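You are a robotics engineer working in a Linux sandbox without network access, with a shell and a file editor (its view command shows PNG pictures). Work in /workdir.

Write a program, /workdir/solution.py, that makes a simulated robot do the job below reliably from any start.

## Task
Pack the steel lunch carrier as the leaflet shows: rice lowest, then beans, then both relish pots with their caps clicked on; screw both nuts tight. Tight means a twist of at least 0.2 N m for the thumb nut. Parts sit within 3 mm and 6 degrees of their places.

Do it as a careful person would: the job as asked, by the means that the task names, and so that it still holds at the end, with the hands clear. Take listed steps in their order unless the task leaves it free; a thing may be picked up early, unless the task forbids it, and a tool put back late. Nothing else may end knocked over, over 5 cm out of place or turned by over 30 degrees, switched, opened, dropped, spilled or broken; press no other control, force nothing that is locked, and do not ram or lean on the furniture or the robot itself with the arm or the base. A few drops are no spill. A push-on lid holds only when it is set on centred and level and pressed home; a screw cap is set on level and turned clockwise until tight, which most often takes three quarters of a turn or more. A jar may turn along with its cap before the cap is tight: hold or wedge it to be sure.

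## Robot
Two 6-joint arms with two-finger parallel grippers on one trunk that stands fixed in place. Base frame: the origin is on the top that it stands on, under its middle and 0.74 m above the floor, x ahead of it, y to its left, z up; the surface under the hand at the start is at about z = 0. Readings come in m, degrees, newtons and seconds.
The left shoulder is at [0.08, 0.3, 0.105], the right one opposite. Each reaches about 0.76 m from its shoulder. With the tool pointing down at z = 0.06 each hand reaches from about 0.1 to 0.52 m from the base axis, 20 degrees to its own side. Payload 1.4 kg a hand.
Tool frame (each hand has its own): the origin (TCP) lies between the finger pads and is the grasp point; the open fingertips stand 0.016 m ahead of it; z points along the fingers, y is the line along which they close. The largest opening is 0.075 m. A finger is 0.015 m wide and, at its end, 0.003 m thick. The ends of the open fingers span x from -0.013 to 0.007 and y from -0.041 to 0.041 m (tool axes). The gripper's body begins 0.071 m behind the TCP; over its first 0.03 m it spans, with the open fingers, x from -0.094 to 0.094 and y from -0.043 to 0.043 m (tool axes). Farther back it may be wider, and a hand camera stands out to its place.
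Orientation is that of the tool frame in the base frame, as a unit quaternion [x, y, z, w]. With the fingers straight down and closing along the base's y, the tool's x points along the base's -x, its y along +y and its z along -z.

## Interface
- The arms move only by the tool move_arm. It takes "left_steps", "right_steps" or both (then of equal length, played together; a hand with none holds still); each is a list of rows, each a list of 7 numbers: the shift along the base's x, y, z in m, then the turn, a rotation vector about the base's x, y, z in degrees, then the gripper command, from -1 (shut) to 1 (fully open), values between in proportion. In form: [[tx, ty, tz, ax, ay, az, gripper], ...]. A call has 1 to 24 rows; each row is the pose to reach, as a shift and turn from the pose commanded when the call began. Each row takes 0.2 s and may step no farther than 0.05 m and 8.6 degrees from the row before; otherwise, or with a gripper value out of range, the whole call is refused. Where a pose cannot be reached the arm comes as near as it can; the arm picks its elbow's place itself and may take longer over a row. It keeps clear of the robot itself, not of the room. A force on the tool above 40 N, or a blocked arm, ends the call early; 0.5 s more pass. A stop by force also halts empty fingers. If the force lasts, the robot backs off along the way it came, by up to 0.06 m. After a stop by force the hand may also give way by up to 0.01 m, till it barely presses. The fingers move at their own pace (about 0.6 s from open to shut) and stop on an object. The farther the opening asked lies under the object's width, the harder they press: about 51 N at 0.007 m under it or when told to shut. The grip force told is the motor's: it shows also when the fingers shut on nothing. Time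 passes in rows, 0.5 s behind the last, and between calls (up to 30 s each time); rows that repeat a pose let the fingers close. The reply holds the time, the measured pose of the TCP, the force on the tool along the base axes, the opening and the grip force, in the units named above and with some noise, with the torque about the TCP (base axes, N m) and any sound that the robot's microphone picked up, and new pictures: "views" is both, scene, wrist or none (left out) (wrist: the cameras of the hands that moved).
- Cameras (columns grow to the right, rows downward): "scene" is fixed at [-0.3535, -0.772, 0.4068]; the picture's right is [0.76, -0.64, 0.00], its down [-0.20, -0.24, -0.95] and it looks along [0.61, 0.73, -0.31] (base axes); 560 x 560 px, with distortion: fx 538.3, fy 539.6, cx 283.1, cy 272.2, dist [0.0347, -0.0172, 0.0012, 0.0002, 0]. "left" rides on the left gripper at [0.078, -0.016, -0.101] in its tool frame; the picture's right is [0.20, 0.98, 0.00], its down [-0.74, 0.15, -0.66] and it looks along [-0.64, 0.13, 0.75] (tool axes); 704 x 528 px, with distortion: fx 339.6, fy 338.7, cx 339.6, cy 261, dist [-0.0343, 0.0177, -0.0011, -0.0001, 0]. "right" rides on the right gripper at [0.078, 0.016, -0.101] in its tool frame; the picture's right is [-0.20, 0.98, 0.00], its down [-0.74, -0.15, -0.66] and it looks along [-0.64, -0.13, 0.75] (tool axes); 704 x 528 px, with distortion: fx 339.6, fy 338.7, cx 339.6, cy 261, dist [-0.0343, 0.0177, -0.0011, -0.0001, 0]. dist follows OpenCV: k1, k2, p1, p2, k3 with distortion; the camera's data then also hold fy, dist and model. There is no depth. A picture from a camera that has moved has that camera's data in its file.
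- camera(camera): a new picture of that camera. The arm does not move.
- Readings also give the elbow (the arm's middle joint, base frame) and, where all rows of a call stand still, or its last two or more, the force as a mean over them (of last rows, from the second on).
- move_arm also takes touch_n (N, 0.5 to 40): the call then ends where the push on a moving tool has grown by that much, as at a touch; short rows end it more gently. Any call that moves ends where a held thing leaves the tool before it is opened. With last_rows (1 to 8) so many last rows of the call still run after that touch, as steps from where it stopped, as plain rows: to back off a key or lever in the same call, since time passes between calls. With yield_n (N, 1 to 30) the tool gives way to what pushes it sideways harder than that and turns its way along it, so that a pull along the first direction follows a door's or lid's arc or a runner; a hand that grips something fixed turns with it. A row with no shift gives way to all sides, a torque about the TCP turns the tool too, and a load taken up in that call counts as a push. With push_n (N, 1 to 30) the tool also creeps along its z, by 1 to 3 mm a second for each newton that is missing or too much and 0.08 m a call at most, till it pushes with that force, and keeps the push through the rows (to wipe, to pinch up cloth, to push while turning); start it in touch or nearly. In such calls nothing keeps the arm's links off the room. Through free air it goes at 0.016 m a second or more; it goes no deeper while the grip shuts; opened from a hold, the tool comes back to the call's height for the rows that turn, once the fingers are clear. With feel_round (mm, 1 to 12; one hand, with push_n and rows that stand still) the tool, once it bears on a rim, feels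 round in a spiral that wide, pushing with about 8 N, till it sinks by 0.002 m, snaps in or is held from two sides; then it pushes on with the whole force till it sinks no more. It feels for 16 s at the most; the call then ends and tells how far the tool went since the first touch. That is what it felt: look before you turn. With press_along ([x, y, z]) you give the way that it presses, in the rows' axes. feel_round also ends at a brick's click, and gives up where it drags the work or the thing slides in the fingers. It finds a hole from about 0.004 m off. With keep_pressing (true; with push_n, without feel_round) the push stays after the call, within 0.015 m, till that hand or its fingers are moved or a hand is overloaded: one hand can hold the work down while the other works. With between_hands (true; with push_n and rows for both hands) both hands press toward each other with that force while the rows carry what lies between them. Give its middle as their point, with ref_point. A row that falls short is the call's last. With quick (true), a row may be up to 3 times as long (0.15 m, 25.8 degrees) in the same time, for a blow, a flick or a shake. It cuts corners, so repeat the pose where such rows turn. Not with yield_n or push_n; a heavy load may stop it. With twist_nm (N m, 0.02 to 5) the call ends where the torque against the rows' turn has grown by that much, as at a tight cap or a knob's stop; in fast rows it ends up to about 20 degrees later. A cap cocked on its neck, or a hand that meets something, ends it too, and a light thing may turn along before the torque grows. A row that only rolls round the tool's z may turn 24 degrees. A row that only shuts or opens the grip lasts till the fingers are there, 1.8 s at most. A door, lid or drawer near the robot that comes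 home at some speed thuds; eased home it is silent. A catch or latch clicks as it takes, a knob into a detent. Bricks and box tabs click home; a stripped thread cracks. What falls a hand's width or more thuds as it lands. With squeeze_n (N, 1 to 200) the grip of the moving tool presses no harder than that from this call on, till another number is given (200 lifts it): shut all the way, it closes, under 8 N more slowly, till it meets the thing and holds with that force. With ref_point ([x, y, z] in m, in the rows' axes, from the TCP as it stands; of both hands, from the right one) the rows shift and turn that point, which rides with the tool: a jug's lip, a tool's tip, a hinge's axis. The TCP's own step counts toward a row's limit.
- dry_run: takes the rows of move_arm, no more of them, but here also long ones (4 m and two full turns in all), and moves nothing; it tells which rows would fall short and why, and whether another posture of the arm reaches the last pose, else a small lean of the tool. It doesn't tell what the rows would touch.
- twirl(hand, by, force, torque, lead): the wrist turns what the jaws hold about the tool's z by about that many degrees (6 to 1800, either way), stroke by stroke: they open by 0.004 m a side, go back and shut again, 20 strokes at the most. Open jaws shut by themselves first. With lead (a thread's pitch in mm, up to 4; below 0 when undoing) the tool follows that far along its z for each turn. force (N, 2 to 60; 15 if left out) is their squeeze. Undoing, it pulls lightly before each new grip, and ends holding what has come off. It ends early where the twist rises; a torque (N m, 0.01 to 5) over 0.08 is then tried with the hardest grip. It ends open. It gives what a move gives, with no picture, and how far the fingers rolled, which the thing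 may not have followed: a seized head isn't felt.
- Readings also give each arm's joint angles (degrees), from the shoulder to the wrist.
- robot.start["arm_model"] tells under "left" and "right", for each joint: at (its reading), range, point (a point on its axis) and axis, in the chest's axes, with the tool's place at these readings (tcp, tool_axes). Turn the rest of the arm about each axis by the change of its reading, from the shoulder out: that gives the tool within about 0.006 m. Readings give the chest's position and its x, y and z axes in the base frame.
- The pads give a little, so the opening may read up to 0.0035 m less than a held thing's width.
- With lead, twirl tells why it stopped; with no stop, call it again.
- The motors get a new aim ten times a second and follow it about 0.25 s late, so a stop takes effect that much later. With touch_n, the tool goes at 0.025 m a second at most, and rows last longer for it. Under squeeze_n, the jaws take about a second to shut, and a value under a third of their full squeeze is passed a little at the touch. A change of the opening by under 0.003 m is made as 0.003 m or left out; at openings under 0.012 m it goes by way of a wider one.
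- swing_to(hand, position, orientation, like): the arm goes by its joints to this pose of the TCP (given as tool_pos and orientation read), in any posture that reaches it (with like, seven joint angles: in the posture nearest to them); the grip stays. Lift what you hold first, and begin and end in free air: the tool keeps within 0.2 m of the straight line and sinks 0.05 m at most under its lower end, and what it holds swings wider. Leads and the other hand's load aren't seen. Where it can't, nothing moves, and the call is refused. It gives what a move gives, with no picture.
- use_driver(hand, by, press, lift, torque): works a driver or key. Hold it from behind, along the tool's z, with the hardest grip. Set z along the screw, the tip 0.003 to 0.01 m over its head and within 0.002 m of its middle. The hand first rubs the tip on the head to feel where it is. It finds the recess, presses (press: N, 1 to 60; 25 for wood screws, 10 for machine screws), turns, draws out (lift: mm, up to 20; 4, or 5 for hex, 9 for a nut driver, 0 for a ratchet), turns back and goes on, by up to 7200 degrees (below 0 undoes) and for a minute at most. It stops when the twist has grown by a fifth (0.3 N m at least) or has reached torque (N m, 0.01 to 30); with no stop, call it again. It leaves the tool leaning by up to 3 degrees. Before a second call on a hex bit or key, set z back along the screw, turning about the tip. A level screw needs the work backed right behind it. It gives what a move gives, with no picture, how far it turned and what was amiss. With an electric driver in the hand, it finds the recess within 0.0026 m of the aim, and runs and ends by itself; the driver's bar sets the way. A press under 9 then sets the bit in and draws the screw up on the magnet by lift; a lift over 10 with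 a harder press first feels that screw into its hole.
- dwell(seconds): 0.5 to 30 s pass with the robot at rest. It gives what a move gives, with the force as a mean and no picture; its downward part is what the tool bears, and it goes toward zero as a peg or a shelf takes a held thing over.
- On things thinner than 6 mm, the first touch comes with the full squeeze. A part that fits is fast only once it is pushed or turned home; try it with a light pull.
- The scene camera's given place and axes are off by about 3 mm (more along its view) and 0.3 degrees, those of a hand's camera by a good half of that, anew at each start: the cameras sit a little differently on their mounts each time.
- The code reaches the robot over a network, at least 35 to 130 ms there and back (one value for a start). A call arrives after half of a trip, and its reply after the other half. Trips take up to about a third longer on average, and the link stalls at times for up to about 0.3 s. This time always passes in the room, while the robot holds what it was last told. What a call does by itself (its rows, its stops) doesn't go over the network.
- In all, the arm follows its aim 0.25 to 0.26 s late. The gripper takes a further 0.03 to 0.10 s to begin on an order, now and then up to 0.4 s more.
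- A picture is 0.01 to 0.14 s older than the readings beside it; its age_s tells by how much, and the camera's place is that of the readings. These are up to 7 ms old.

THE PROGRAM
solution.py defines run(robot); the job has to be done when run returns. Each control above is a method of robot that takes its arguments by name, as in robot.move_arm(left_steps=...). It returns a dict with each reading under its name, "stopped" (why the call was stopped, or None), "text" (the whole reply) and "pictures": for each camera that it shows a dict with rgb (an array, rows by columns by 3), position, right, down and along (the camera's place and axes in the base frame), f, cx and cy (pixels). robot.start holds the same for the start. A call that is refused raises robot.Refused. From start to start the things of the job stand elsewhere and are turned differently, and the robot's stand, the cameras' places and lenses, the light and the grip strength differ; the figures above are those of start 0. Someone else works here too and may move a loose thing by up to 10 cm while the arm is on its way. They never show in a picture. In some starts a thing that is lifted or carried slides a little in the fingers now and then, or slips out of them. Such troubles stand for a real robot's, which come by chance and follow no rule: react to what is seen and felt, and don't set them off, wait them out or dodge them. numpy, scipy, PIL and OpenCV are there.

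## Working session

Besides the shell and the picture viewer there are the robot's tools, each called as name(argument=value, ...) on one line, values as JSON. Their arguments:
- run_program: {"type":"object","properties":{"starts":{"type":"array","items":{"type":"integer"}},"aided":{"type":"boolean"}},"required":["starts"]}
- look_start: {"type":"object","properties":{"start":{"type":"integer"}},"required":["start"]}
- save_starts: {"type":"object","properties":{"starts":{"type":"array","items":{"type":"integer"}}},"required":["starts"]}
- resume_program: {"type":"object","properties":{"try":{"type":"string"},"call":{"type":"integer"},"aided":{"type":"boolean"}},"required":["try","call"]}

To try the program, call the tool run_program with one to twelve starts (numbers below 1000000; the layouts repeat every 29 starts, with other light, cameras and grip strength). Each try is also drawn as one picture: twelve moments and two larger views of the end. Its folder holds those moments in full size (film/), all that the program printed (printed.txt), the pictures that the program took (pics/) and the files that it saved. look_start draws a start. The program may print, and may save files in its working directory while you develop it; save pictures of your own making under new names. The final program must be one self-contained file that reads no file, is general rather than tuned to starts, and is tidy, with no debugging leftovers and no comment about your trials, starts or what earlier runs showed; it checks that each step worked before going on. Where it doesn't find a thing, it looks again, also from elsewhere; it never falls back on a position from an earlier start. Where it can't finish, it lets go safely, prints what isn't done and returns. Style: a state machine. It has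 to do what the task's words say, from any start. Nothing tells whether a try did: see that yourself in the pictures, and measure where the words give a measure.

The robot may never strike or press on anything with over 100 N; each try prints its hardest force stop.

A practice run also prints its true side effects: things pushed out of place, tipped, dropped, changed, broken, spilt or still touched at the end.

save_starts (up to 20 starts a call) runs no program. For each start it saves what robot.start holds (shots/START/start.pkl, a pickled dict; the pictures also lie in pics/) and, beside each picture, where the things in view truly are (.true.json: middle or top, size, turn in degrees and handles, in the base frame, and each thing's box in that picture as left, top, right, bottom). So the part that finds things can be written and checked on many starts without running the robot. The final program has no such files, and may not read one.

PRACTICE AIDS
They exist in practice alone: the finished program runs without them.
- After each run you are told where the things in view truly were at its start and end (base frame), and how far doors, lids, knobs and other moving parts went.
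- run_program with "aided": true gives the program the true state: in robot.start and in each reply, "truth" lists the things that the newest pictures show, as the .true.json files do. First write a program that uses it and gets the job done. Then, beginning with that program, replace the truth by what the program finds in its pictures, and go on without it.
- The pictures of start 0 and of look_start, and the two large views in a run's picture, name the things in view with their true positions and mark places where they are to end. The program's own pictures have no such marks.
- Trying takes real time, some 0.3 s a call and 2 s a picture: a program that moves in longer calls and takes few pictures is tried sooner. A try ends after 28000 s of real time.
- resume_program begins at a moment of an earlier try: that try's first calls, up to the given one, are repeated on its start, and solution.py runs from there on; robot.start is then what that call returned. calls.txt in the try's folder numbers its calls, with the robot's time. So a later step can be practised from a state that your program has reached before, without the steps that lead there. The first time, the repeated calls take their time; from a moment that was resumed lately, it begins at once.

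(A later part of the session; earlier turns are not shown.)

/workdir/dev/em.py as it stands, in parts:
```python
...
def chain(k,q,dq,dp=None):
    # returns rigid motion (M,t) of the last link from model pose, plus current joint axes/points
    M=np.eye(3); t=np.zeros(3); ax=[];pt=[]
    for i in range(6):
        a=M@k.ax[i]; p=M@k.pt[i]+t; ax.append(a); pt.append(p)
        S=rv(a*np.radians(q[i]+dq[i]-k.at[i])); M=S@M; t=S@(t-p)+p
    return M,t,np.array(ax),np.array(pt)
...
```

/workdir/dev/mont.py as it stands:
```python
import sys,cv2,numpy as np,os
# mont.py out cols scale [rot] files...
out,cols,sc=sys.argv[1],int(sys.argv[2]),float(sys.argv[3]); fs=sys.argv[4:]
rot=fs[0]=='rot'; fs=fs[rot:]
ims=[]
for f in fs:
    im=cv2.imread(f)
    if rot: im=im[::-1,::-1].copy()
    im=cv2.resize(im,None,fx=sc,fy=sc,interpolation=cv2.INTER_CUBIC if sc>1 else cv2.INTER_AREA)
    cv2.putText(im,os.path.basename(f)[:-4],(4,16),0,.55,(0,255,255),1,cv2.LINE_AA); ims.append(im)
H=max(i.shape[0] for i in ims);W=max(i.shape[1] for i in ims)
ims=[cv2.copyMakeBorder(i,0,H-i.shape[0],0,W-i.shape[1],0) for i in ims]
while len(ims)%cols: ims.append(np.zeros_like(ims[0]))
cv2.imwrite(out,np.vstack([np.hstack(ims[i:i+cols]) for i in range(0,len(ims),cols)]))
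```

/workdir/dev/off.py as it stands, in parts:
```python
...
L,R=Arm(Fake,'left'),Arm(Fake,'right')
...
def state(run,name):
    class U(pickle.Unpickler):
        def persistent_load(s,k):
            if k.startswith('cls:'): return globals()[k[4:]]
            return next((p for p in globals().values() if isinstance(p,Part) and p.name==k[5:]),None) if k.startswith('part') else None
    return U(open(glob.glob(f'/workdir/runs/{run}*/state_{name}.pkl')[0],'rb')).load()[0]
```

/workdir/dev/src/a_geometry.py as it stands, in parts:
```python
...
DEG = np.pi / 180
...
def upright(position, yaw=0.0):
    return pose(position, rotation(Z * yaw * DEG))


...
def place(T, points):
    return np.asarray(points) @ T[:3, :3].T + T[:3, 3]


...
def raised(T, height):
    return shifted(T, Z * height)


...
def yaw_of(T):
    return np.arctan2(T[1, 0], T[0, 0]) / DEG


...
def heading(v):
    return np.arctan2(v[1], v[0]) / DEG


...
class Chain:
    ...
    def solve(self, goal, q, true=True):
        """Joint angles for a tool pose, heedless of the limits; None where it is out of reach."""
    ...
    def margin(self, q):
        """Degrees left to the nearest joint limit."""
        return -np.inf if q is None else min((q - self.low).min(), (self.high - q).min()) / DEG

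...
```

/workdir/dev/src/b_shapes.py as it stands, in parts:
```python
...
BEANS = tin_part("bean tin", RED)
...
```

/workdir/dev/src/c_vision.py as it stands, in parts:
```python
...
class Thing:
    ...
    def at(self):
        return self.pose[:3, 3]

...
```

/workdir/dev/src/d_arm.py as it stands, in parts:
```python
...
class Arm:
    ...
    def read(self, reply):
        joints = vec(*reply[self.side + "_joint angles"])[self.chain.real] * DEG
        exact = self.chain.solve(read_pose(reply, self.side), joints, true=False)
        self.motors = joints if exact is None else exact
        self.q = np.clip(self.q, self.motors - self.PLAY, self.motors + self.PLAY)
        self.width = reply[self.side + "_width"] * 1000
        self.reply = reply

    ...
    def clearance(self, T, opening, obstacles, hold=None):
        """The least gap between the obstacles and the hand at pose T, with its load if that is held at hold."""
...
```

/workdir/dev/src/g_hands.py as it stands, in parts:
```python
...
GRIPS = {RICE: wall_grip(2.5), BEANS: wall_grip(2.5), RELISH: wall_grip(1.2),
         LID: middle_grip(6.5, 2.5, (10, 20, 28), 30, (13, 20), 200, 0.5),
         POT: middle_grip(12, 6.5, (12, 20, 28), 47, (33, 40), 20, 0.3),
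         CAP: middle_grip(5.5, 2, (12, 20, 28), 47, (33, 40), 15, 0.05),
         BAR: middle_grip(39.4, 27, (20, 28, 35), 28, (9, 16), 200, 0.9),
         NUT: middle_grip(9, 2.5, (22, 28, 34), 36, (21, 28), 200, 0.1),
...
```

```bash
cd /workdir; cat dev/src/e_survey.py dev/src/f_world.py dev/src/g_hands.py
```

```text
# ---------------------------------------------------------------- spotting things and calibrating on them

def thinned(outline, count):
    return outline[::max(1, len(outline) // count)]


def spot(views, part, around, reach, most=1, turn=16):
    """Standing things of this part within reach and turn of the pose around, the best supported first."""
    if part in TINS:
        rims = search(views, RIM[::3], around, reach, 3, apart=30, most=most + 4)
        guesses = [guess for T, _ in rims for guess in search(views, join(RIM[::4], EARS), T, 2, 2, np.arange(-87, 90, 3))]
    else:
        yaws = np.arange(-turn, turn + 1, 4) if part.period else (0,)
        guesses = search(views, thinned(part.outline, 60), around, reach, 3, yaws, most=most + 2)
    found = {}
    for T, _ in guesses:
        thing = Thing(part, T)
        quality = fit(views, thing, (8, 6, 4, 3, 2, 2))
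        if quality > part.least and all(norm(thing.at - other.at) > 18 or quality > found[other] for other in found):
            found = {other: q for other, q in found.items() if norm(thing.at - other.at) > 18} | {thing: quality}
    return sorted(found, key=found.get, reverse=True)[:most]


def tin_likeness(views, tin):
    """How much a tin looks like the rice, bean and relish tin, by its filling and by its band."""
    band = ring(50.2, 13, ANY, 60, NEAR)
    filling = place(tin.pose, join(*[ring(radius, 33, ANY, radius) for radius in (10, 20, 30)])[:, :3])
    inside, outside = [np.ones((1, 3))], [np.ones((1, 3))]
    for view in views:
        points, pixels, _, seen = view.trace(band, tin.pose)
        seen &= (unit(view.eye - points) * (band[:, 6:9] @ tin.pose[:3, :3].T)).sum(-1) > 0.2
        outside.append(view.lookup(view.image, pixels[seen & view.unblocked(points)]))
        pixels = view.project(filling[~tin.hides(view.eye, filling)])
        inside.append(view.lookup(view.image, pixels[view.lookup(view.clear, pixels) > 0]))
    red = np.median(unit(np.vstack(inside)) @ (X - Y))
    blue = np.median(unit(np.vstack(outside)) @ (Z - X))
    return dict(zip(TINS, (0.0, red - 0.22, blue - 0.1)))


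def first_sight(view, part, around, reach, most):
    """Things of this part in an uncalibrated arm's picture; the wrist's offset is tried out, then fitted."""
    chain, trials = view.chain, []
    for offset in (0, -3, 3, -6, 6, -9, 9):
        chain.calibration = np.eye(18)[3] * offset * DEG
        view.update()
        found = search([view], thinned(part.outline, 50), around, reach, 3.5, apart=40, most=most)
        trials.append((sum(score for _, score in found), chain.calibration, found))
    _, chain.calibration, found = max(trials, key=lambda trial: trial[0])
    view.update()
    things = [Thing(part, T) for T, score in found if score > 0.5 * found[0][1]]
    calibrate([view], things, (12, 10, 8, 6, 4, 3, 2), 0)
    return [thing for thing in things if support([view], thing) > part.least]


def line_up(view, things):
    """Shift a new view so that the known things fall on their images."""
    shifts = np.array([(x, y, 0.0) for x in range(-21, 22, 3) for y in range(-21, 22, 3)])
    scores = sum(match([view], thinned(thing.outline, 60), thing.pose, shifts, 2.5) for thing in things)
    if np.max(scores) > 0.4:
        view.slack[:3] -= shifts[np.argmax(scores)]
        view.update()


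def calibrate(views, things, reaches=(3, 2, 2), least=0.45):
    """Fit the arms' calibration and the things to all pictures in which these show where they are thought to be."""
    sightings = [(view, thing) for view in views for thing in things if support([view], thing) >= least]
    if sightings:
        adjust(sightings, reaches, list(dict.fromkeys(view.chain for view, _ in sightings)))
    for view in views:
        view.update()


# ---------------------------------------------------------------- what is known of the room

class World:
    """Both arms, and the things they have seen."""

    VIEWPOINTS = {
        "left": [((210, 314, 130), 0, 0), ((230, 400, 110), 35, 5), ((300, 290, 120), -70, 15), ((200, 200, 130), -20, 0),
                 ((300, 330, 120), 70, -10), ((330, 400, 130), 0, 0), ((330, 200, 130), -20, 0), ((170, 380, 150), 20, 15)],
        "right": [((200, -290, 130), 0, 0), ((210, -370, 100), -10, 0), ((220, -270, 130), 50, 0), ((270, -310, 190), -10, 15),
                  ((220, -300, 130), -60, 10), ((200, -220, 150), 20, 0), ((240, -420, 180), -20, 5)]}
    FRAME_VIEWS = {"left": [((220, 60, 205), -65, 15), ((240, -10, 205), -90, 25), ((250, 130, 170), -80, 5)],
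                   "right": [((220, -220, 205), 70, 15), ((170, -110, 205), 25, 15), ((190, -190, 205), 45, 15)]}
    BOARD, TRAY = upright((270, 314, BOARD_TOP)), upright((250, -320, BOARD_TOP), 90)
    MIDDLE = upright((230, -80, 0), -90)
    STOCK = {"left": {LID: 3, RICE: 3}, "right": {CAP: 2, POT: 2, NUT: 2, BAR: 1, SPOON: 1, FORK: 1}}

    def __init__(self, robot):
        self.left, self.right = Arm(robot, "left"), Arm(robot, "right")
        self.things, self.packed, self.surveys, self.frame = [], [], {}, None
        for arm in (self.left, self.right):
            find_mount(View(robot.start["pictures"][arm.side], arm.chain, arm.q, arm.width))

    def obstacles(self, *but):
        clouds = [np.c_[place(thing.pose, thing.outline[:, :3]), np.abs(thing.outline[:, 12])]
                  for thing in self.things if thing not in but]
        return np.vstack([np.zeros((0, 4))] + clouds)

    def go(self, arm, goal):
        if not arm.travel(goal, self.obstacles(arm.load)):
            raise Trouble(f"the {arm.side} arm was stopped on its way")

    def look(self, arm):
        view = arm.look()
        view.blockers = self.things
        return view

    def look_from(self, arm, viewpoint):
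        self.go(arm, arm.leaned(hand_pose(*viewpoint)))
        return self.look(arm)

    def survey(self, arm, area, reach):
        """Find the things on this arm's side, and calibrate the arm on them."""
        stock, views, found = self.STOCK[arm.side], [], []
        for number, viewpoint in enumerate(self.VIEWPOINTS[arm.side]):
            if number >= 3 and len(found) == sum(stock.values()):
                break
            view = self.look_from(arm, viewpoint)
            views.append(view)
            if found:
                line_up(view, found)
                calibrate(views, found, (8, 6, 4, 3, 2), 0.15)
            else:
                found = first_sight(view, next(iter(stock)), area, reach, 3)
            for part, count in stock.items():
                lacking = count - sum(thing.part is part for thing in found)
                if lacking > 0:
                    fresh = [new for new in spot([view], part, area, reach, count) if all(norm(new.at - old.at) > 20 for old in found)]
                    found += fresh[:lacking]
            self.things += [thing for thing in found if thing not in self.things]
            calibrate(views, found)
        if len(found) < sum(stock.values()):
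            raise Trouble(f"not all parts were found on the {arm.side}")
        self.surveys[arm] = views, found
        return views, found

    def survey_board(self):
        views, found = self.survey(self.left, self.BOARD, (180, 230))
        tins = [thing for thing in found if thing.part in TINS]
        likeness = [tin_likeness([view for view in views if support([view], tin) > 0.4], tin) for tin in tins]
        parts = max(itertools.permutations(TINS), key=lambda order: sum(like[part] for like, part in zip(likeness, order)))
        for tin, part in zip(tins, parts):
            tin.part, tin.outline = part, part.outline

    def survey_tray(self):
        self.survey(self.right, self.TRAY, (150, 170))

    def survey_frame(self, arm):
        """Find the frame, and tie this arm's calibration to it."""
        views, found = self.surveys[arm]
        frame, sightings = None, 0
        for viewpoint in self.FRAME_VIEWS[arm.side]:
            view = self.look_from(arm, viewpoint)
            for seen in spot([view], FRAME, frame.pose if frame else self.MIDDLE, 9 if frame else 110, turn=4 if frame else 28):
                frame = frame or seen
                view.slack[:3] += frame.at - seen.at
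                view.update()
                views.append(view)
                sightings += 1
            if sightings == 2:
                break
        if frame is None:
            raise Trouble("the frame was not found")
        calibrate(views, found + [frame], (6, 4, 3, 2, 2), 0.3)
        if self.frame:
            frame.expected, frame.spread = self.frame.pose, leeway(0.2, 0.2, 0.1, 0.1)
            calibrate(views, found + [frame])
        else:
            self.frame = frame
            self.things.append(frame)
            self.packed.append(frame)


# ---------------------------------------------------------------- taking and setting by sight

def pinch(point, yaw, pitch, floor):
    """The hand that pinches a part at point, with its fingertips at the height floor."""
    return hand_pose(point, yaw, pitch) @ pose((0, 0, (point[2] - floor - 16.5) / np.cos(pitch * DEG)))


@dataclass
class Grip:
    """How a part is held: hand poses to choose from, the opening before and range when held, squeeze and weight."""

    poses: list
    opening: float
    widths: tuple
    squeeze: float = 200.0
    weight: float = 0.0


def wall_grip(weight):
    poses = [pinch(place(upright((0, 0, 41), turn), -Y * RIM_RADIUS), turn, pitch, 36) for pitch in (28, 34) for turn in (12, 6, 20, 30)]
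    return Grip(poses, 18, (0.5, 5), weight=weight)


def middle_grip(height, floor, pitches, *rest):
    return Grip([pinch(Z * height, 0, pitch, floor) for pitch in pitches], *rest)


GRIPS = {RICE: wall_grip(2.5), BEANS: wall_grip(2.5), RELISH: wall_grip(1.2),
         LID: middle_grip(6.5, 2.5, (10, 20, 28), 30, (13, 20), 200, 0.5),
         POT: middle_grip(12, 6.5, (12, 20, 28), 47, (33, 40), 20, 0.3),
         CAP: middle_grip(5.5, 2, (12, 20, 28), 47, (33, 40), 15, 0.05),
         BAR: middle_grip(39.4, 27, (20, 28, 35), 28, (9, 16), 200, 0.9),
         NUT: middle_grip(9, 2.5, (22, 28, 34), 36, (21, 28), 200, 0.1),
         SPOON: middle_grip(117, 103, (15, 22, 30), 22, (1, 11), 200, 0.2),
         FORK: middle_grip(117, 103, (15, 22, 30), 22, (0.5, 8), 200, 0.2)}
LOCAL = leeway(1.5, 1.5, 0.5, 0.3)


class Hands(World):
    def sight(self, arm, thing=None):
        """Look, fit the hand's load and this thing, and trim the arm to what shows."""
        view = self.look(arm)
        view.spread = LOCAL
        if arm.load:
            self.see_load(arm, view)
        if thing in self.packed:
            self.see_carrier(view)
        if thing and thing is not self.frame:
            thing.expect(thing.pose, leeway(0.7, 0.3, 0.2, 0.3) if thing in self.packed else leeway(3, 0.1, 0.05, 2))
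            view.spread, pinned = (view.spread, thing not in self.packed)
            if pinned:
                fit([view], thing, (12, 9, 6, 4, 3, 2, 2))
            else:
                fit_alone(view, thing, (4, 3, 2, 2))
        arm.trim = view.tool @ inverse(arm.chain.tool_pose(view.q))
        if arm.load:
            arm.load.pose = view.tool @ arm.hold
        return view

    def see_carrier(self, view):
        outline = join(*[moved(thing.outline, inverse(self.frame.pose) @ thing.pose) for thing in self.packed])
        carrier = Thing(Part("carrier", outline), self.frame.pose, leeway(2, 0.05, 0.03, 1))
        quality = fit([view], carrier, (12, 9, 6, 4, 3, 2, 2))
        for thing in self.packed:
            thing.pose = carrier.pose @ inverse(carrier.expected) @ thing.pose
        say('   carrier', quality, between(carrier.expected, carrier.pose) * D6, view.slack * D6)

    def see_load(self, arm, view):
        arm.load.expect(view.tool @ arm.hold, leeway(3, 3, 4, 4))
        quality = fit_alone(view, arm.load, (12, 9, 6, 4, 3, 2, 2))
        arm.hold = inverse(view.tool) @ arm.load.pose
        say('   load', quality, between(arm.load.expected, arm.load.pose) * D6, arm.width)

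    def ease(self, arm, T, openings, obstacles, lift):
        """How comfortable a hand pose is for the joints, and how clear of obstacles."""
        q = arm.solve(T)
        margin = min(arm.chain.margin(q), 9)
        if margin > 0:
            gaps = [arm.clearance(raised(T, height), opening, obstacles) for height in (0, 25) for opening in openings]
            margin = min(margin, arm.margin(raised(T, lift)), 1.5 * min(gaps)) - abs(q[5]) / 2
        return margin

    def best_turn(self, arm, part, T, hand, obstacles, lift):
        """Of the turns that leave a part at pose T the same, the easiest for this hand pose."""
        grip = GRIPS[part]
        poses = [T @ upright((0, 0, 0), turn) for turn in np.arange(0, 360, part.period or 10)]
        eases = [self.ease(arm, turned @ hand, (grip.opening, np.mean(grip.widths)), obstacles, lift) for turned in poses]
        return max(eases), poses[np.argmax(eases)]

    def choose_grip(self, arm, thing, goal, lift):
        obstacles, options = self.obstacles(thing), []
        for rank, hand in enumerate(GRIPS[thing.part].poses):
            (here, start), (there, _) = (self.best_turn(arm, thing.part, T, hand, obstacles, up) for T, up in ((thing.pose, 30), (goal, lift)))
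            options.append((min(here, there) - 0.3 * rank, start, hand))
            if options[-1][0] > 7.5:
                break
        ease, thing.pose, hand = max(options, key=lambda option: option[0])
        say('grip', thing.part.name, [round(o[0], 1) for o in options], heading((thing.pose @ hand)[:3, 1]) - 90)
        return hand

    def take(self, arm, thing, goal, lift):
        grip = GRIPS[thing.part]
        arm.opening = grip.opening
        hand = self.choose_grip(arm, thing, goal, lift)
        self.go(arm, raised(thing.pose @ hand, 30))
        view = self.sight(arm, thing)
        say('pre', support([view], thing), between(thing.expected, thing.pose) * D6, view.slack * D6); drawn(view, [thing], f'p{arm.robot.n}')
        goal = thing.pose @ hand
        arm.move(raised(goal, 12), goal, step=12)
        arm.settle(goal, 1.0)
        arm.grip(0, squeeze_n=grip.squeeze)
        say('shut', arm.width, arm.reply[arm.side + '_finger_force'], between(goal, arm.pose) * D6)
        arm.load, arm.hold = thing, inverse(arm.pose) @ thing.pose
        arm.force, arm.force_point = Z * grip.weight, place(arm.hold, Z * 15)
        arm.move(raised(goal, 30), step=10)
        say('lifted', between(raised(goal, 30), arm.pose) * D6, arm.sag / DEG)
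        self.sight(arm)

    def let_go(self, arm):
        arm.force = np.zeros(3)
        arm.play([arm.q] * 3, touching=True)
        arm.load.pose = arm.pose @ arm.hold
        arm.grip(GRIPS[arm.load.part].opening)
        self.packed.append(arm.load)
        arm.load = None

    def set_down(self, arm, base, spot, entry, points=((0, 0, 0),), over=None):
        """Lower the load to a spot on base; entry is the height over it at which the load begins to fit in."""
        thing, over = arm.load, over or entry + 15
        turned = self.best_turn(arm, thing.part, base.pose @ spot, inverse(arm.hold), self.obstacles(thing), over)[1]
        spot = inverse(base.pose) @ turned

        def hand(height):
            return raised(base.pose @ spot, height) @ inverse(arm.hold)

        def miss(height):
            return arm.miss(hand(height), place(arm.hold, points))

        self.go(arm, hand(over))
        if over > entry + 15:
            arm.move(hand(entry + 15))
        say('over', heading(arm.pose[:3, 1]) - 90, miss(entry + 15).ravel(), arm.sag / DEG)
        for attempt in range(4):
            if attempt:
                arm.move(hand(entry + 10), step=5, touching=True)
            view = self.sight(arm, base); drawn(view, [*self.packed, thing], f'p{arm.robot.n}')
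            arm.move(hand(entry + 4))
            arm.settle(hand(entry + 4), 0.7, place(arm.hold, points), 3)
            say('set', miss(entry + 4).ravel())
            depth = max(entry - 9, -3)
            arm.move(hand(depth), step=3, touching=True)
            say('in', miss(max(depth, 0)).ravel(), force(arm))
            if miss(max(depth, 0))[:, 2].max() < 3 or entry < 6:
                break
        else:
            raise Trouble("does not go in")
        if depth > -3:
            if depth > 10:
                arm.move(hand(6), step=12, touching=True)
            arm.move(hand(-3), step=3, touching=True)
            say('rest', miss(0).ravel(), force(arm))
        return hand

    def inspect(self, arm, thing, base):
        self.packed.remove(thing)
        arm.move(raised(arm.pose, 25), step=10)
        view = self.sight(arm, self.frame)
        thing.expect(thing.pose, leeway(3, 3, 3, 3))
        quality = fit_alone(view, thing, (9, 6, 4, 3, 2, 2))
        self.packed.append(thing)
        say('placed', thing.part.name, quality, between(np.eye(4), inverse(base.pose) @ thing.pose) * D6); drawn(view, self.packed, f'p{arm.robot.n}')
```

```bash
cd /workdir; cat dev/rec.py dev/x7.py dev/off.py dev/last.sh dev/x6.py; cat dev/v2.py | head -80
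```

```text
# ---- dev recorder
import pickle, time, os, sys
np.set_printoptions(precision=2,suppress=True,linewidth=220)
D6=vec(1,1,1,1/DEG,1/DEG,1/DEG)
FH=open('log.txt','w')
def say(*a): print(*[round(float(x),2) if isinstance(x,(float,np.floating)) else x for x in a],file=FH,flush=True)
def strip(d):
    d=dict(d); d['pictures']={k:{a:b for a,b in p.items() if a!='rgb'} for k,p in d.get('pictures',{}).items()}; return d
class Rec:
    def __init__(s,robot):
        s.r=robot; s.start=robot.start; s.Refused=robot.Refused; s.n=0; s.f=open('rec.pkl','wb'); pickle.dump(('start',{},strip(robot.start)),s.f); s.t0=time.time(); s.truth={}; s.last=robot.start; s.note(robot.start)
    def note(s,d):
        if d.get('truth'): s.truth=d['truth']
    def __getattr__(s,name):
        if name.startswith('__'): raise AttributeError(name)
        def call(**kw):
            s.n+=1
            d=getattr(s.r,name)(**kw); pickle.dump((name,kw,strip(d)),s.f); s.f.flush(); s.note(d); s.last=d
            extra={k:v for k,v in d.items() if k not in ('text','pictures','truth','time_s','stopped','taken') and 'joints allow' not in k and not k.startswith(('left_','right_','chest'))}
            if extra or d.get('stopped'): say('  #',s.n,name,d.get('stopped'),extra)
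            return d
        return call
def cal(a): return a.side,a.chain.calibration[:6]/DEG,a.chain.calibration[6:9]
import copyreg, io
class _P(pickle.Pickler):
    def persistent_id(s,o):
        if isinstance(o,Rec): return 'robot'
        if isinstance(o,Part): return 'part:'+o.name
        if isinstance(o,np.ndarray) and o.ndim>=2 and o.shape[0]==528: return 'none'
        if isinstance(o,type) and o.__name__ in globals() and globals()[o.__name__] is o and o.__module__==Rec.__module__: return 'cls:'+o.__name__
def dump(obj,r,name):
    with open(f'state_{name}.pkl','wb') as f: _P(f).dump((obj,r.n))
    say('== state',name,'at call',r.n)
def load(r,run,name):
    import glob
    class U(pickle.Unpickler):
        def persistent_load(s,k):
            if k=='robot': return r
            if k=='none': return None
            if k.startswith('cls:'): return globals()[k[4:]]
            return next((p for p in globals().values() if isinstance(p,Part) and p.name==k[5:]),None)
    obj,r.n=U(open(glob.glob(f'/workdir/runs/{run}*/state_{name}.pkl')[0],'rb')).load(); return obj
def drawn(v,things,name,sc=1.5):
    im=cv2.resize((255*np.clip(v.image[:,:,::-1]*.8,0,1)**.75).astype(np.uint8),None,fx=sc,fy=sc,interpolation=cv2.INTER_CUBIC)
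    for t in things:
        P,off,n,w=v.measure(t.outline,t.pose,3)
        for u,o,ww in zip(v.project(P),off,w): cv2.circle(im,tuple(((u+.5)*sc*16-8).astype(int)),16,(0,255,0) if ww>.5 and abs(o)<.7 else (0,255,255) if ww>.3 and abs(o)<1.5 else (255,0,255),-1,cv2.LINE_AA,4)
    cv2.imwrite(name+'.jpg',im[::-1,::-1].copy(),[1,92])
def force(a): return vec(*a.reply[a.side+'_contact_force'])
def tru(r,name): return [(t['centre'],t['yaw'],t['tilt'],t['foot_top_z']) for t in r.truth if name in t['name']]
def loose(W,part): return min((t for t in W.things if t.part is part and t not in W.packed),key=lambda t:abs(t.at[1]))
def step(r,W,arm,part,base,spot,entry,points=((0,0,0),),over=None,key=None):
    t=loose(W,part); W.take(arm,t,base.pose@spot,over or entry+15); W.set_down(arm,base,spot,entry,points,over); W.let_go(arm); W.inspect(arm,t,base)
    say('TRUE',[x for x in tru(r,key or part.name) if abs(x[0][1]+.07)<.09]); return t
EARP=[(-64,0,27),(64,0,27)]
def run(robot):
    r=Rec(robot); W=load(r,'016','c'); L,R=W.left,W.right; F=W.frame
    for t in W.things: t.outline=t.part.outline
    W.packed=[F]+[t for t in W.things if t is not F and norm((t.at-F.at)[:2])<10]
    for t in W.packed: t.pose=raised(F.pose,{FRAME:0,RICE:6,LID:41.5}[t.part])
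    b=step(r,W,L,BEANS,F,pose((0,0,53)),141-53,EARP,183-53)
    step(r,W,L,LID,b,pose((0,0,35.5)),9)
    z=b.at[2]+47
    t=step(r,W,L,RELISH,F,pose((0,0,z)),141-z,EARP,183-z)
    W.go(L,hand_pose((230,200,170),-30,10)); dump(W,r,'d')
    for s in (-1,1): step(r,W,R,POT,t,pose((s*22.5,0,2)),4,over=50,key='pot')
    dump(W,r,'e')
exec(open('/workdir/dev/v2.py').read())
for _f in sorted(glob.glob('/workdir/dev/src/[d-z]*.py')): exec(compile(open(_f).read(),_f,'exec'))
class Fake:
    start=pickle.load(open('/workdir/shots/0/start.pkl','rb'))
L,R=Arm(Fake,'left'),Arm(Fake,'right')
def rebuild(run):
    """views of a run with chains re-calibrated from the pickled state"""
    R_=loadrec(run); st=withrgb(R_[0][2]); C={k:mkchain(st,k) for k in NOM}; return R_,C,recviews(R_,C)
def state(run,name):
    class U(pickle.Unpickler):
        def persistent_load(s,k):
            if k.startswith('cls:'): return globals()[k[4:]]
            return next((p for p in globals().values() if isinstance(p,Part) and p.name==k[5:]),None) if k.startswith('part') else None
    return U(open(glob.glob(f'/workdir/runs/{run}*/state_{name}.pkl')[0],'rb')).load()[0]
#!/bin/bash
# last.sh [lines] : the newest run's log
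cd /workdir; d=$(ls -d runs/* | tail -1); echo $d; tail -n ${1:-200} $d/log.txt | sed 's/  */ /g; s/\[ /[/g; s/np.float64//g' | cut -c1-${2:-240}
def tin_step(r,W,part,z):
    L,R=W.left,W.right; tin=next(t for t in W.things if t.part is part); G=GRIPS[part].poses[0]; F=W.frame
    W.take(L,tin,G); top=ROD_TOP-EAR_BOTTOM
    def at(h): return raised(F.pose,h)@inverse(L.hold)
    def ears(h): return L.miss(at(h),place(L.hold,[(-64,0,27),(64,0,27)])).ravel()
    W.go(L,at(ROD_TOP+15)); say('high',ears(ROD_TOP+15),L.sag/DEG); 
    for h in (top+20,top+8):
        L.move(at(h)); say('h',h,ears(h),L.sag/DEG); v=W.sight(L,F); say(' frame',support([v],F),between(F.expected,F.pose)*D6,v.slack*D6,ears(h)); drawn(v,[F,tin],f'p{r.n}')
    for i in range(2): L.move(at(top+3)); say('set',ears(top+3),L.sag/DEG)
    L.move(at(top-8),step=3,touching=True); say('in',ears(top-8),force(L)); v=W.sight(L); drawn(v,[F,tin],f'p{r.n}')
    if max(ears(top-8)[[2,5]])>4: return
    for h in np.linspace(top-8,z+6,4)[1:]: L.move(at(h),step=12,touching=True); say('down',h,ears(h),force(L))
    L.move(at(z-3),step=4,touching=True); say('rest',ears(z),force(L)); tin.pose=L.pose@L.hold
    W.let_go(L); P=L.pose; L.move(raised(P,30),step=10); v=W.sight(L,tin); say('after',support([v],tin),tin.at,between(F.pose,tin.pose)*D6,tru(r,'tin'),tru(r,'frame')); drawn(v,[F,tin],f'p{r.n}')
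def lid_step(r,W,tin):
    L=W.left; F=W.frame; lid=min((t for t in W.things if t.part is LID and t.at[1]>50),key=lambda t:t.at[1]); G=GRIPS[LID].poses[0]
    lid.pose=upright(lid.at,-15); W.take(L,lid,G)
    def at(h): return tin.pose@upright((0,0,h),80)@inverse(L.hold)
    def miss(h): return between(tin.pose@upright((0,0,h),80),L.pose@L.hold)*D6
    W.go(L,at(60)); v=W.sight(L,tin,F); say('over',miss(60),support([v],tin),support([v],F),v.slack*D6); drawn(v,[F,tin,lid],f'p{r.n}')
    for h in (48,48): L.move(at(h)); say(h,miss(h))
    for h in (40,34,30): L.move(at(h),step=3,touching=True); say(h,miss(h),force(L))
    lid.pose=L.pose@L.hold; W.let_go(L); L.move(raised(L.pose,30),step=10); lid.expect(lid.pose,leeway(3,3,3,1)); v=W.look(L); say('lid',fit([v],lid),between(tin.pose,lid.pose)*D6,tru(r,'lid')); drawn(v,[F,tin,lid],f'p{r.n}')
def run(robot):
    r=Rec(robot); W=load(r,'013','a'); W.__class__=Hands
    for t in W.things: t.outline=t.part.outline
    for a in (W.left,W.right): a.trim=np.eye(4); a.force=np.zeros(3); a.force_point=np.zeros(3); a.lean=np.zeros(6)
    tin_step(r,W,RICE,5); dump(W,r,'b')
    lid_step(r,W,next(t for t in W.things if t.part is RICE)); dump(W,r,'c')
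# offline: load the sources, plus drawing helpers
import pickle,os,sys,glob,json,time
for _f in ('a_geometry','b_shapes','c_vision'): exec(compile(open(f'/workdir/dev/src/{_f}.py').read(),_f,'exec'))
np.set_printoptions(precision=2,suppress=True,linewidth=220)
NOM={'left':pose((77.7,-16.1,-101.1),rotation(vec(-34.35,-27.95,74.71)*DEG)),'right':pose((77.6,16.1,-101.0),rotation(vec(-29.51,-36.23,96.83)*DEG))}
def mkview(d,side,chain,hide=True):
    q=chain.solve(read_pose(d,side),np.array(d[side+'_joint angles'])[chain.real]*DEG,False)
    v=View(d['pictures'][side],chain,q,d[side+'_width']*1000); v.rgb=d['pictures'][side]['rgb']; v.d=d
    return v.hide_hand() if hide else v
def draw(v,things,sc=2,crop=None,reach=3,mask=False,gamma=.7):
    im=(255*np.clip(v.image[:,:,::-1]*.8,0,1)**gamma).astype(np.uint8)
    if mask: im[v.clear==0]=im[v.clear==0]*[1,.7,.7]
    im=cv2.resize(im,None,fx=sc,fy=sc,interpolation=cv2.INTER_CUBIC); U=[]
    for t in things:
        P,off,n,w=v.measure(t.outline,t.pose,reach); uv=v.project(P); U.append(uv)
        for u,o,ww in zip(uv,off,w):
            cv2.circle(im,tuple(((u+.5)*sc*16-8).astype(int)),18,(0,255,0) if ww>.5 and abs(o)<.7 else (0,255,255) if ww>.3 and abs(o)<1.5 else (255,0,255),-1,cv2.LINE_AA,4)
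    if crop and len(np.vstack(U)):
        c=(np.median(np.vstack(U),0)*sc).astype(int); im=cv2.getRectSubPix(im,(crop,crop),(float(c[0]),float(c[1])))
    return im[::-1,::-1].copy()
def sheet(ims,cols,out='/tmp/m.png',labels=None):
    H=max(i.shape[0] for i in ims);W=max(i.shape[1] for i in ims)
    ims=[cv2.copyMakeBorder(i,0,H-i.shape[0],0,W-i.shape[1],0) for i in ims]
    for i,l in zip(ims,labels if labels is not None else []): cv2.putText(i,str(l),(4,16),0,.55,(0,255,255),1,cv2.LINE_AA)
    while len(ims)%cols: ims.append(np.zeros_like(ims[0]))
    cv2.imwrite(out,np.vstack([np.hstack(ims[i:i+cols]) for i in range(0,len(ims),cols)]))
def shots():
    for s in sorted(map(int,os.listdir('/workdir/shots'))):
        f=f'/workdir/shots/{s}/start.pkl'
        if os.path.exists(f): yield s,pickle.load(open(f,'rb'))
def fit_params(G,keys,items,reach=2.5,damp=1.,free=None):
    """items: list of (view,thing,builder(G,view)->outline). One Gauss-Newton step on shape parameters, things' twists marginalised."""
    K=len(keys); th=list(dict.fromkeys(t for _,t,_ in items)); N=K+6*len(th)
    H=np.diag(np.concatenate([np.full(K,damp)]+[t.spread**-2. for t in th])); g=np.zeros(N); R=[]
    for v,t,b in items:
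        t.outline=b(G,v); off,w,J=edge_terms(v,t,reach)
        if not len(off): continue
        _,uv,n,seen=v.trace(t.outline,t.pose)
        Jk=np.stack([((v.trace(b({**G,k:G[k]+.01},v),t.pose)[1]-uv)*n).sum(1)[seen]/.01 for k in keys],1)
        Jf=np.c_[Jk,J[:,:6]]; ix=np.r_[np.arange(K),K+6*th.index(t)+np.arange(6)]; w=w/(1+(off/(reach/3))**2)**2
        H[np.ix_(ix,ix)]+=(Jf.T*w)@Jf; g[ix]+=(Jf.T*w)@off; R.append(off[w>0])
    x=np.linalg.solve(H,g)
    for i,k in enumerate(keys): G[k]+=x[i]
    for i,t in enumerate(th): t.pose=nudged(t.pose,x[K+6*i:K+6*i+6])
    for v,t,b in items: t.outline=b(G,v)
    return np.median(abs(np.concatenate(R)))
def showG(G,keys=None): print({k:round(float(G[k]),2) for k in (keys or G)})
def mkchain(st,side):
    c=Chain(st,side); m0=c.mount; find_mount(mkview(st,side,c,False)); return c
def joint(G,keys,items,chains,reaches,expected,damp=.3):
    views=list(dict.fromkeys(v for v,_,_ in items)); things=list(dict.fromkeys(t for _,t,_ in items))
    owners=views+things+list(chains)+['G']; spreads=[VIEW_SLACK]*len(views)+[t.spread for t in things]+[c.SPREAD for c in chains]+[np.full(len(keys),1/damp)]
    ends=np.cumsum([len(s) for s in spreads]); slots={o:np.arange(e-len(s),e) for o,s,e in zip(owners,spreads,ends)}; st=np.concatenate(spreads)**-2.
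    for reach in reaches:
        strain=np.concatenate([v.slack for v in views]+[between(expected.setdefault(t,t.pose),t.pose) for t in things]+[c.calibration for c in chains]+[np.zeros(len(keys))])
        var={}
        for b in set(b for _,_,b in items):
            o=b(G); var[b]=(o,[(i,p) for i,p in ((i,b({**G,k:G[k]+.01})) for i,k in enumerate(keys)) if p.shape==o.shape and abs(p-o).max()>0])
        terms=[]
        for v,t,b in items:
            t.outline=var[b][0]; off,w,J=edge_terms(v,t,reach)
            if not len(off): continue
            P_,uv,n,seen=v.trace(t.outline,t.pose); seen&=v.unblocked(P_); Jk=np.zeros((len(off),len(keys)))
            for i,p in var[b][1]: Jk[:,i]=((v.trace(p,t.pose)[1]-uv)*n).sum(1)[seen]/.01
            ix=np.r_[slots[t],slots[v]]
            if v.chain in chains: J=np.c_[J,J[:,6:]@v.chain.camera_jacobian(v.q)]; ix=np.r_[ix,slots[v.chain]]
            terms.append((off,w,np.c_[J,Jk],np.r_[ix,slots['G']]))
        x=np.zeros(len(strain))
        for sc in reach*vec(1,.5,.25,.2):
            H,g=np.diag(st),-st*strain
            for off,w,J,ix in terms:
                W=J.T*w/(1+((off-J@x[ix])/sc)**2)**2; H[np.ix_(ix,ix)]+=W@J; g[ix]+=W@off
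            x=np.linalg.solve(H,g)
        for c in chains: c.calibration=c.calibration+x[slots[c]]
        for t in things: t.pose=nudged(t.pose,x[slots[t]])
        for v in views: v.slack=v.slack+x[slots[v]]; v.update()
        for i,k in enumerate(keys): G[k]+=x[slots['G']][i]
    for v,t,b in items: t.outline=b(G)
    return np.median(abs(np.concatenate([o[w>0] for o,w,_,_ in terms])))
D6=vec(1,1,1,1/DEG,1/DEG,1/DEG)
```

View /workdir/start0/pics/000_scene.png

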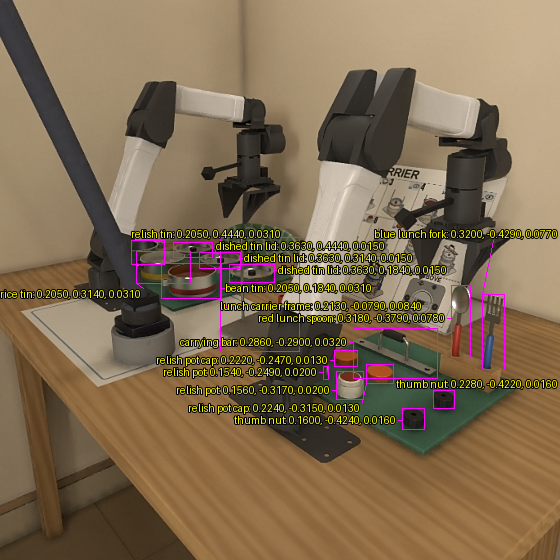

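```bash
cd /workdir; dev/last.sh 60 220; ls runs/017_start3; cat runs/017_start3/printed.txt | tail -20 | cut -c1-200
```

```text
runs/017_start3
grip bean tin [(-8.0), (-8.4), (-8.6), (-8.9), (-9.7), (-10.0), (-10.2), (-10.5)] 11.9
pre 0.75 [0.38 -0.18 0.01 -0.01 0.01 -0.5 ] [-0.09 0.05 -1.15 0.58 -0.69 0.02]
shut 1.8 51.3 [0.28 0.45 -1.13 0.23 0.19 -0.16]
lifted [0.25 1.7 -0.37 0.15 0.07 0.17] [-0.12 -0.03 -0.14 0.02 -0.17 -0.11]
 load 0.88 [-0.5 -0.9 0.31 -0.23 0.08 1.12] 1.8
over -94.26 [0.46 -0.58 0.08 0.58 -0.61 0.03] [-0.08 -0.09 -0.18 0.05 -0.14 -0.07]
 load 0.86 [-0.29 0.04 0.16 -0.18 0.18 -0.13] 1.8
 carrier 0.36 [0.1 0.53 0. -0. -0. 0.66] [-0.05 -0.3 -0.7 0.04 0.19 -0.08]
set [0.25 0.65 -0.05 0.08 0.69 0. ]
in [-0.07 -0.17 -0.18 -0.2 -0.13 0.01] [1.4 -5.4 1.2]
rest [-0.2 -1.82 0.93 -0.65 -1.7 1.34] [-0.2 -0.6 1.3]
 carrier 0.32 [-0.82 0.26 -0. -0. -0. -0.07] [0.46 -0.15 0.19 0.11 0.26 0.04]
placed bean tin 0.6 [2.49 1.14 52.21 0.22 -0.17 -2.01]
TRUE [([0.181, -0.068, 0.077], -105.0, 0, [0.054, 0.1])]
grip lid [(-3.8), (-1.8), (-3.3)] -0.17
pre 0.92 [-0.33 -0.06 0. -0. 0. -0.04] [0.08 0.01 -0.11 0. -0.26 0. ]
shut 16.6 50.6 [-0.64 -0.08 0.05 -0.17 0.01 0.03]
lifted [-0.27 -1.06 -1.1 0.14 0.13 -0.32] [-0.08 -0.01 -0.04 0.03 0.02 0.1 ]
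 load 0.9 [-0.01 -0.78 -4.36 -2.83 -0.1 0. ] 16.6
calls.txt
film
film.png
log.txt
p100.jpg
p109.jpg
p113.jpg
p90.jpg
pics
printed.txt
rec.pkl
solution.py
Traceback (most recent call last):
  File "solution.py", line 1192, in run
    step(r,W,L,LID,b,pose((0,0,35.5)),9)
    ~~~~^^^^^^^^^^^^^^^^^^^^^^^^^^^^^^^^
  File "solution.py", line 1183, in step
    t=loose(W,part); W.take(arm,t,base.pose@spot,over or entry+15); W.set_down(arm,base,spot,entry,points,over); W.let_go(arm); W.inspect(arm,t,base)
                                                                    ~~~~~~~~~~^^^^^^^^^^^^^^^^^^^^^^^^^^^^^^^^^
  File "solution.py", line 1096, in set_down
    self.go(arm, hand(over))
    ~~~~~~~^^^^^^^^^^^^^^^^^
  File "solution.py", line 884, in go
    if not arm.travel(goal, self.obstacles(arm.load)):
           ~~~~~~~~~~^^^^^^^^^^^^^^^^^^^^^^^^^^^^^^^^
  File "solution.py", line 781, in travel
    raise Trouble(f"the {self.side} arm has no free way there")
<run_path>.Trouble: the left arm has no free way there
```

```bash
cd /workdir; cat > /tmp/d1.py <<'E'
exec(open('/workdir/dev/off.py').read())
def say(*a): print(*a)
W=state('016','c'); L,R=W.left,W.right; F=W.frame
for t in W.things: t.outline=t.part.outline; print(t.part.name,t.at,yaw_of(t.pose))
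b=next(t for t in W.things if t.part is BEANS)
goal=raised(F.pose,54)
for hand in GRIPS[BEANS].poses:
  out=[]
  for base,lift in ((b.pose,30),(goal,130)):
    for turn in (0,180):
        T=base@upright((0,0,0),turn)@hand; q=L.solve(T)
        if q is None or L.chain.margin(q)<0: continue
        gaps={t.part.name+str(t.at.round()[:2]):round(min(L.clearance(raised(T,h),o,np.c_[place(t.pose,t.outline[:,:3]),abs(t.outline[:,12])]) for h in (0,25) for o in (18,2)),1) for t in W.things if t is not b}
        print(round(heading(T[:3,1])-90),q/DEG,round(L.chain.margin(q),1),round(L.margin(raised(T,lift)),1),{k:v for k,v in gaps.items() if v<15})
E
python3 /tmp/d1.py
```

```text
lid [353.98 315.49   7.88] -0.1723580244248097
lid [354.09 445.43   7.94] -0.03251416106516801
lid [171.64 -66.8   42.07] -24.769427640776872
rice tin [171.63 -64.81   5.99] -104.5675191920357
relish tin [196.07 445.7    8.15] -0.1750505195799521
bean tin [195.82 185.7    7.99] -0.10164875208972188
frame [172.17 -64.94   0.03] -105.04005006417796
cap [ 219.31 -293.4     8.06] 88.19134639769858
cap [ 220.43 -225.29    7.98] 81.39144314775673
relish pot [ 151.39 -292.43    8.03] 90.00995238532634
relish pot [ 152.31 -224.31    8.07] 84.31997281262785
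thumb nut [ 150.32 -399.41    7.95] 113.52918287449853
thumb nut [ 217.75 -400.07    8.01] 88.60219936403391
carrying bar [ 281.7  -271.17    7.93] 89.15143264550677
spoon [ 310.14 -361.55    7.99] 86.42941180744246
fork [ 310.34 -411.86    8.  ] 76.24024141445264
12 [ 58.15 -16.82 132.76  52.69 116.04  69.04] 35.3 28.1 {}
-93 [ 77.35   4.44 104.72  41.95  81.96 -12.35] 46.0 15.1 {'rice tin[172. -65.]': np.float64(-5.7), 'frame[172. -65.]': np.float64(13.3)}
6 [ 58.99 -19.09 134.42  50.84 115.    63.46] 37.2 29.9 {}
-99 [ 76.26   3.97 105.12  43.04  78.72 -18.77] 45.0 14.0 {'rice tin[172. -65.]': np.float64(-5.7), 'frame[172. -65.]': np.float64(14.2)}
20 [ 56.82 -13.91 130.55  55.37 117.07  76.4 ] 32.6 25.4 {}
-85 [ 78.66   5.45 103.7   41.21  86.33  -4.05] 46.8 15.8 {'rice tin[172. -65.]': np.float64(-5.7)}
30 [ 54.91 -10.52 127.85  58.97 117.77  85.44] 29.0 21.9 {}
-75 [ 80.03   7.26 101.66  41.38  91.75   6.  ] 46.6 15.4 {'rice tin[172. -65.]': np.float64(-5.7)}
12 [ 63.35 -17.78 134.52  52.42 122.66  73.79] 35.6 28.3 {}
-93 [ 76.4   -0.63 112.    33.89  80.04 -12.27] 54.1 23.9 {'rice tin[172. -65.]': np.float64(-6.0), 'frame[172. -65.]': np.float64(10.5)}
6 [ 64.22 -20.72 136.59  50.07 121.63  67.87] 37.9 30.6 {}
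-99 [ 74.89  -0.89 112.08  35.35  75.96 -18.76] 52.6 22.4 {'rice tin[172. -65.]': np.float64(-6.0), 'frame[172. -65.]': np.float64(4.4)}
20 [ 61.95 -14.04 131.73  55.81 123.55  81.55] 32.2 24.9 {}
-85 [ 78.28   0.23 111.27  32.81  85.57  -3.96] 55.2 25.0 {'rice tin[172. -65.]': np.float64(-6.0)}
30 [ 59.87  -9.69 128.3   60.28 123.95  91.01] 27.0 20.5 {}
-75 [ 80.33   2.03 109.41  32.81  92.41   6.05] 55.2 24.9 {'rice tin[172. -65.]': np.float64(-6.0)}
```

```bash
cd /workdir; python3 dev/mont.py /tmp/m.png 2 0.75 runs/017_start3/p100.jpg runs/017_start3/p109.jpg runs/017_start3/p90.jpg runs/017_start3/p113.jpg
```

```text
(no output)
```

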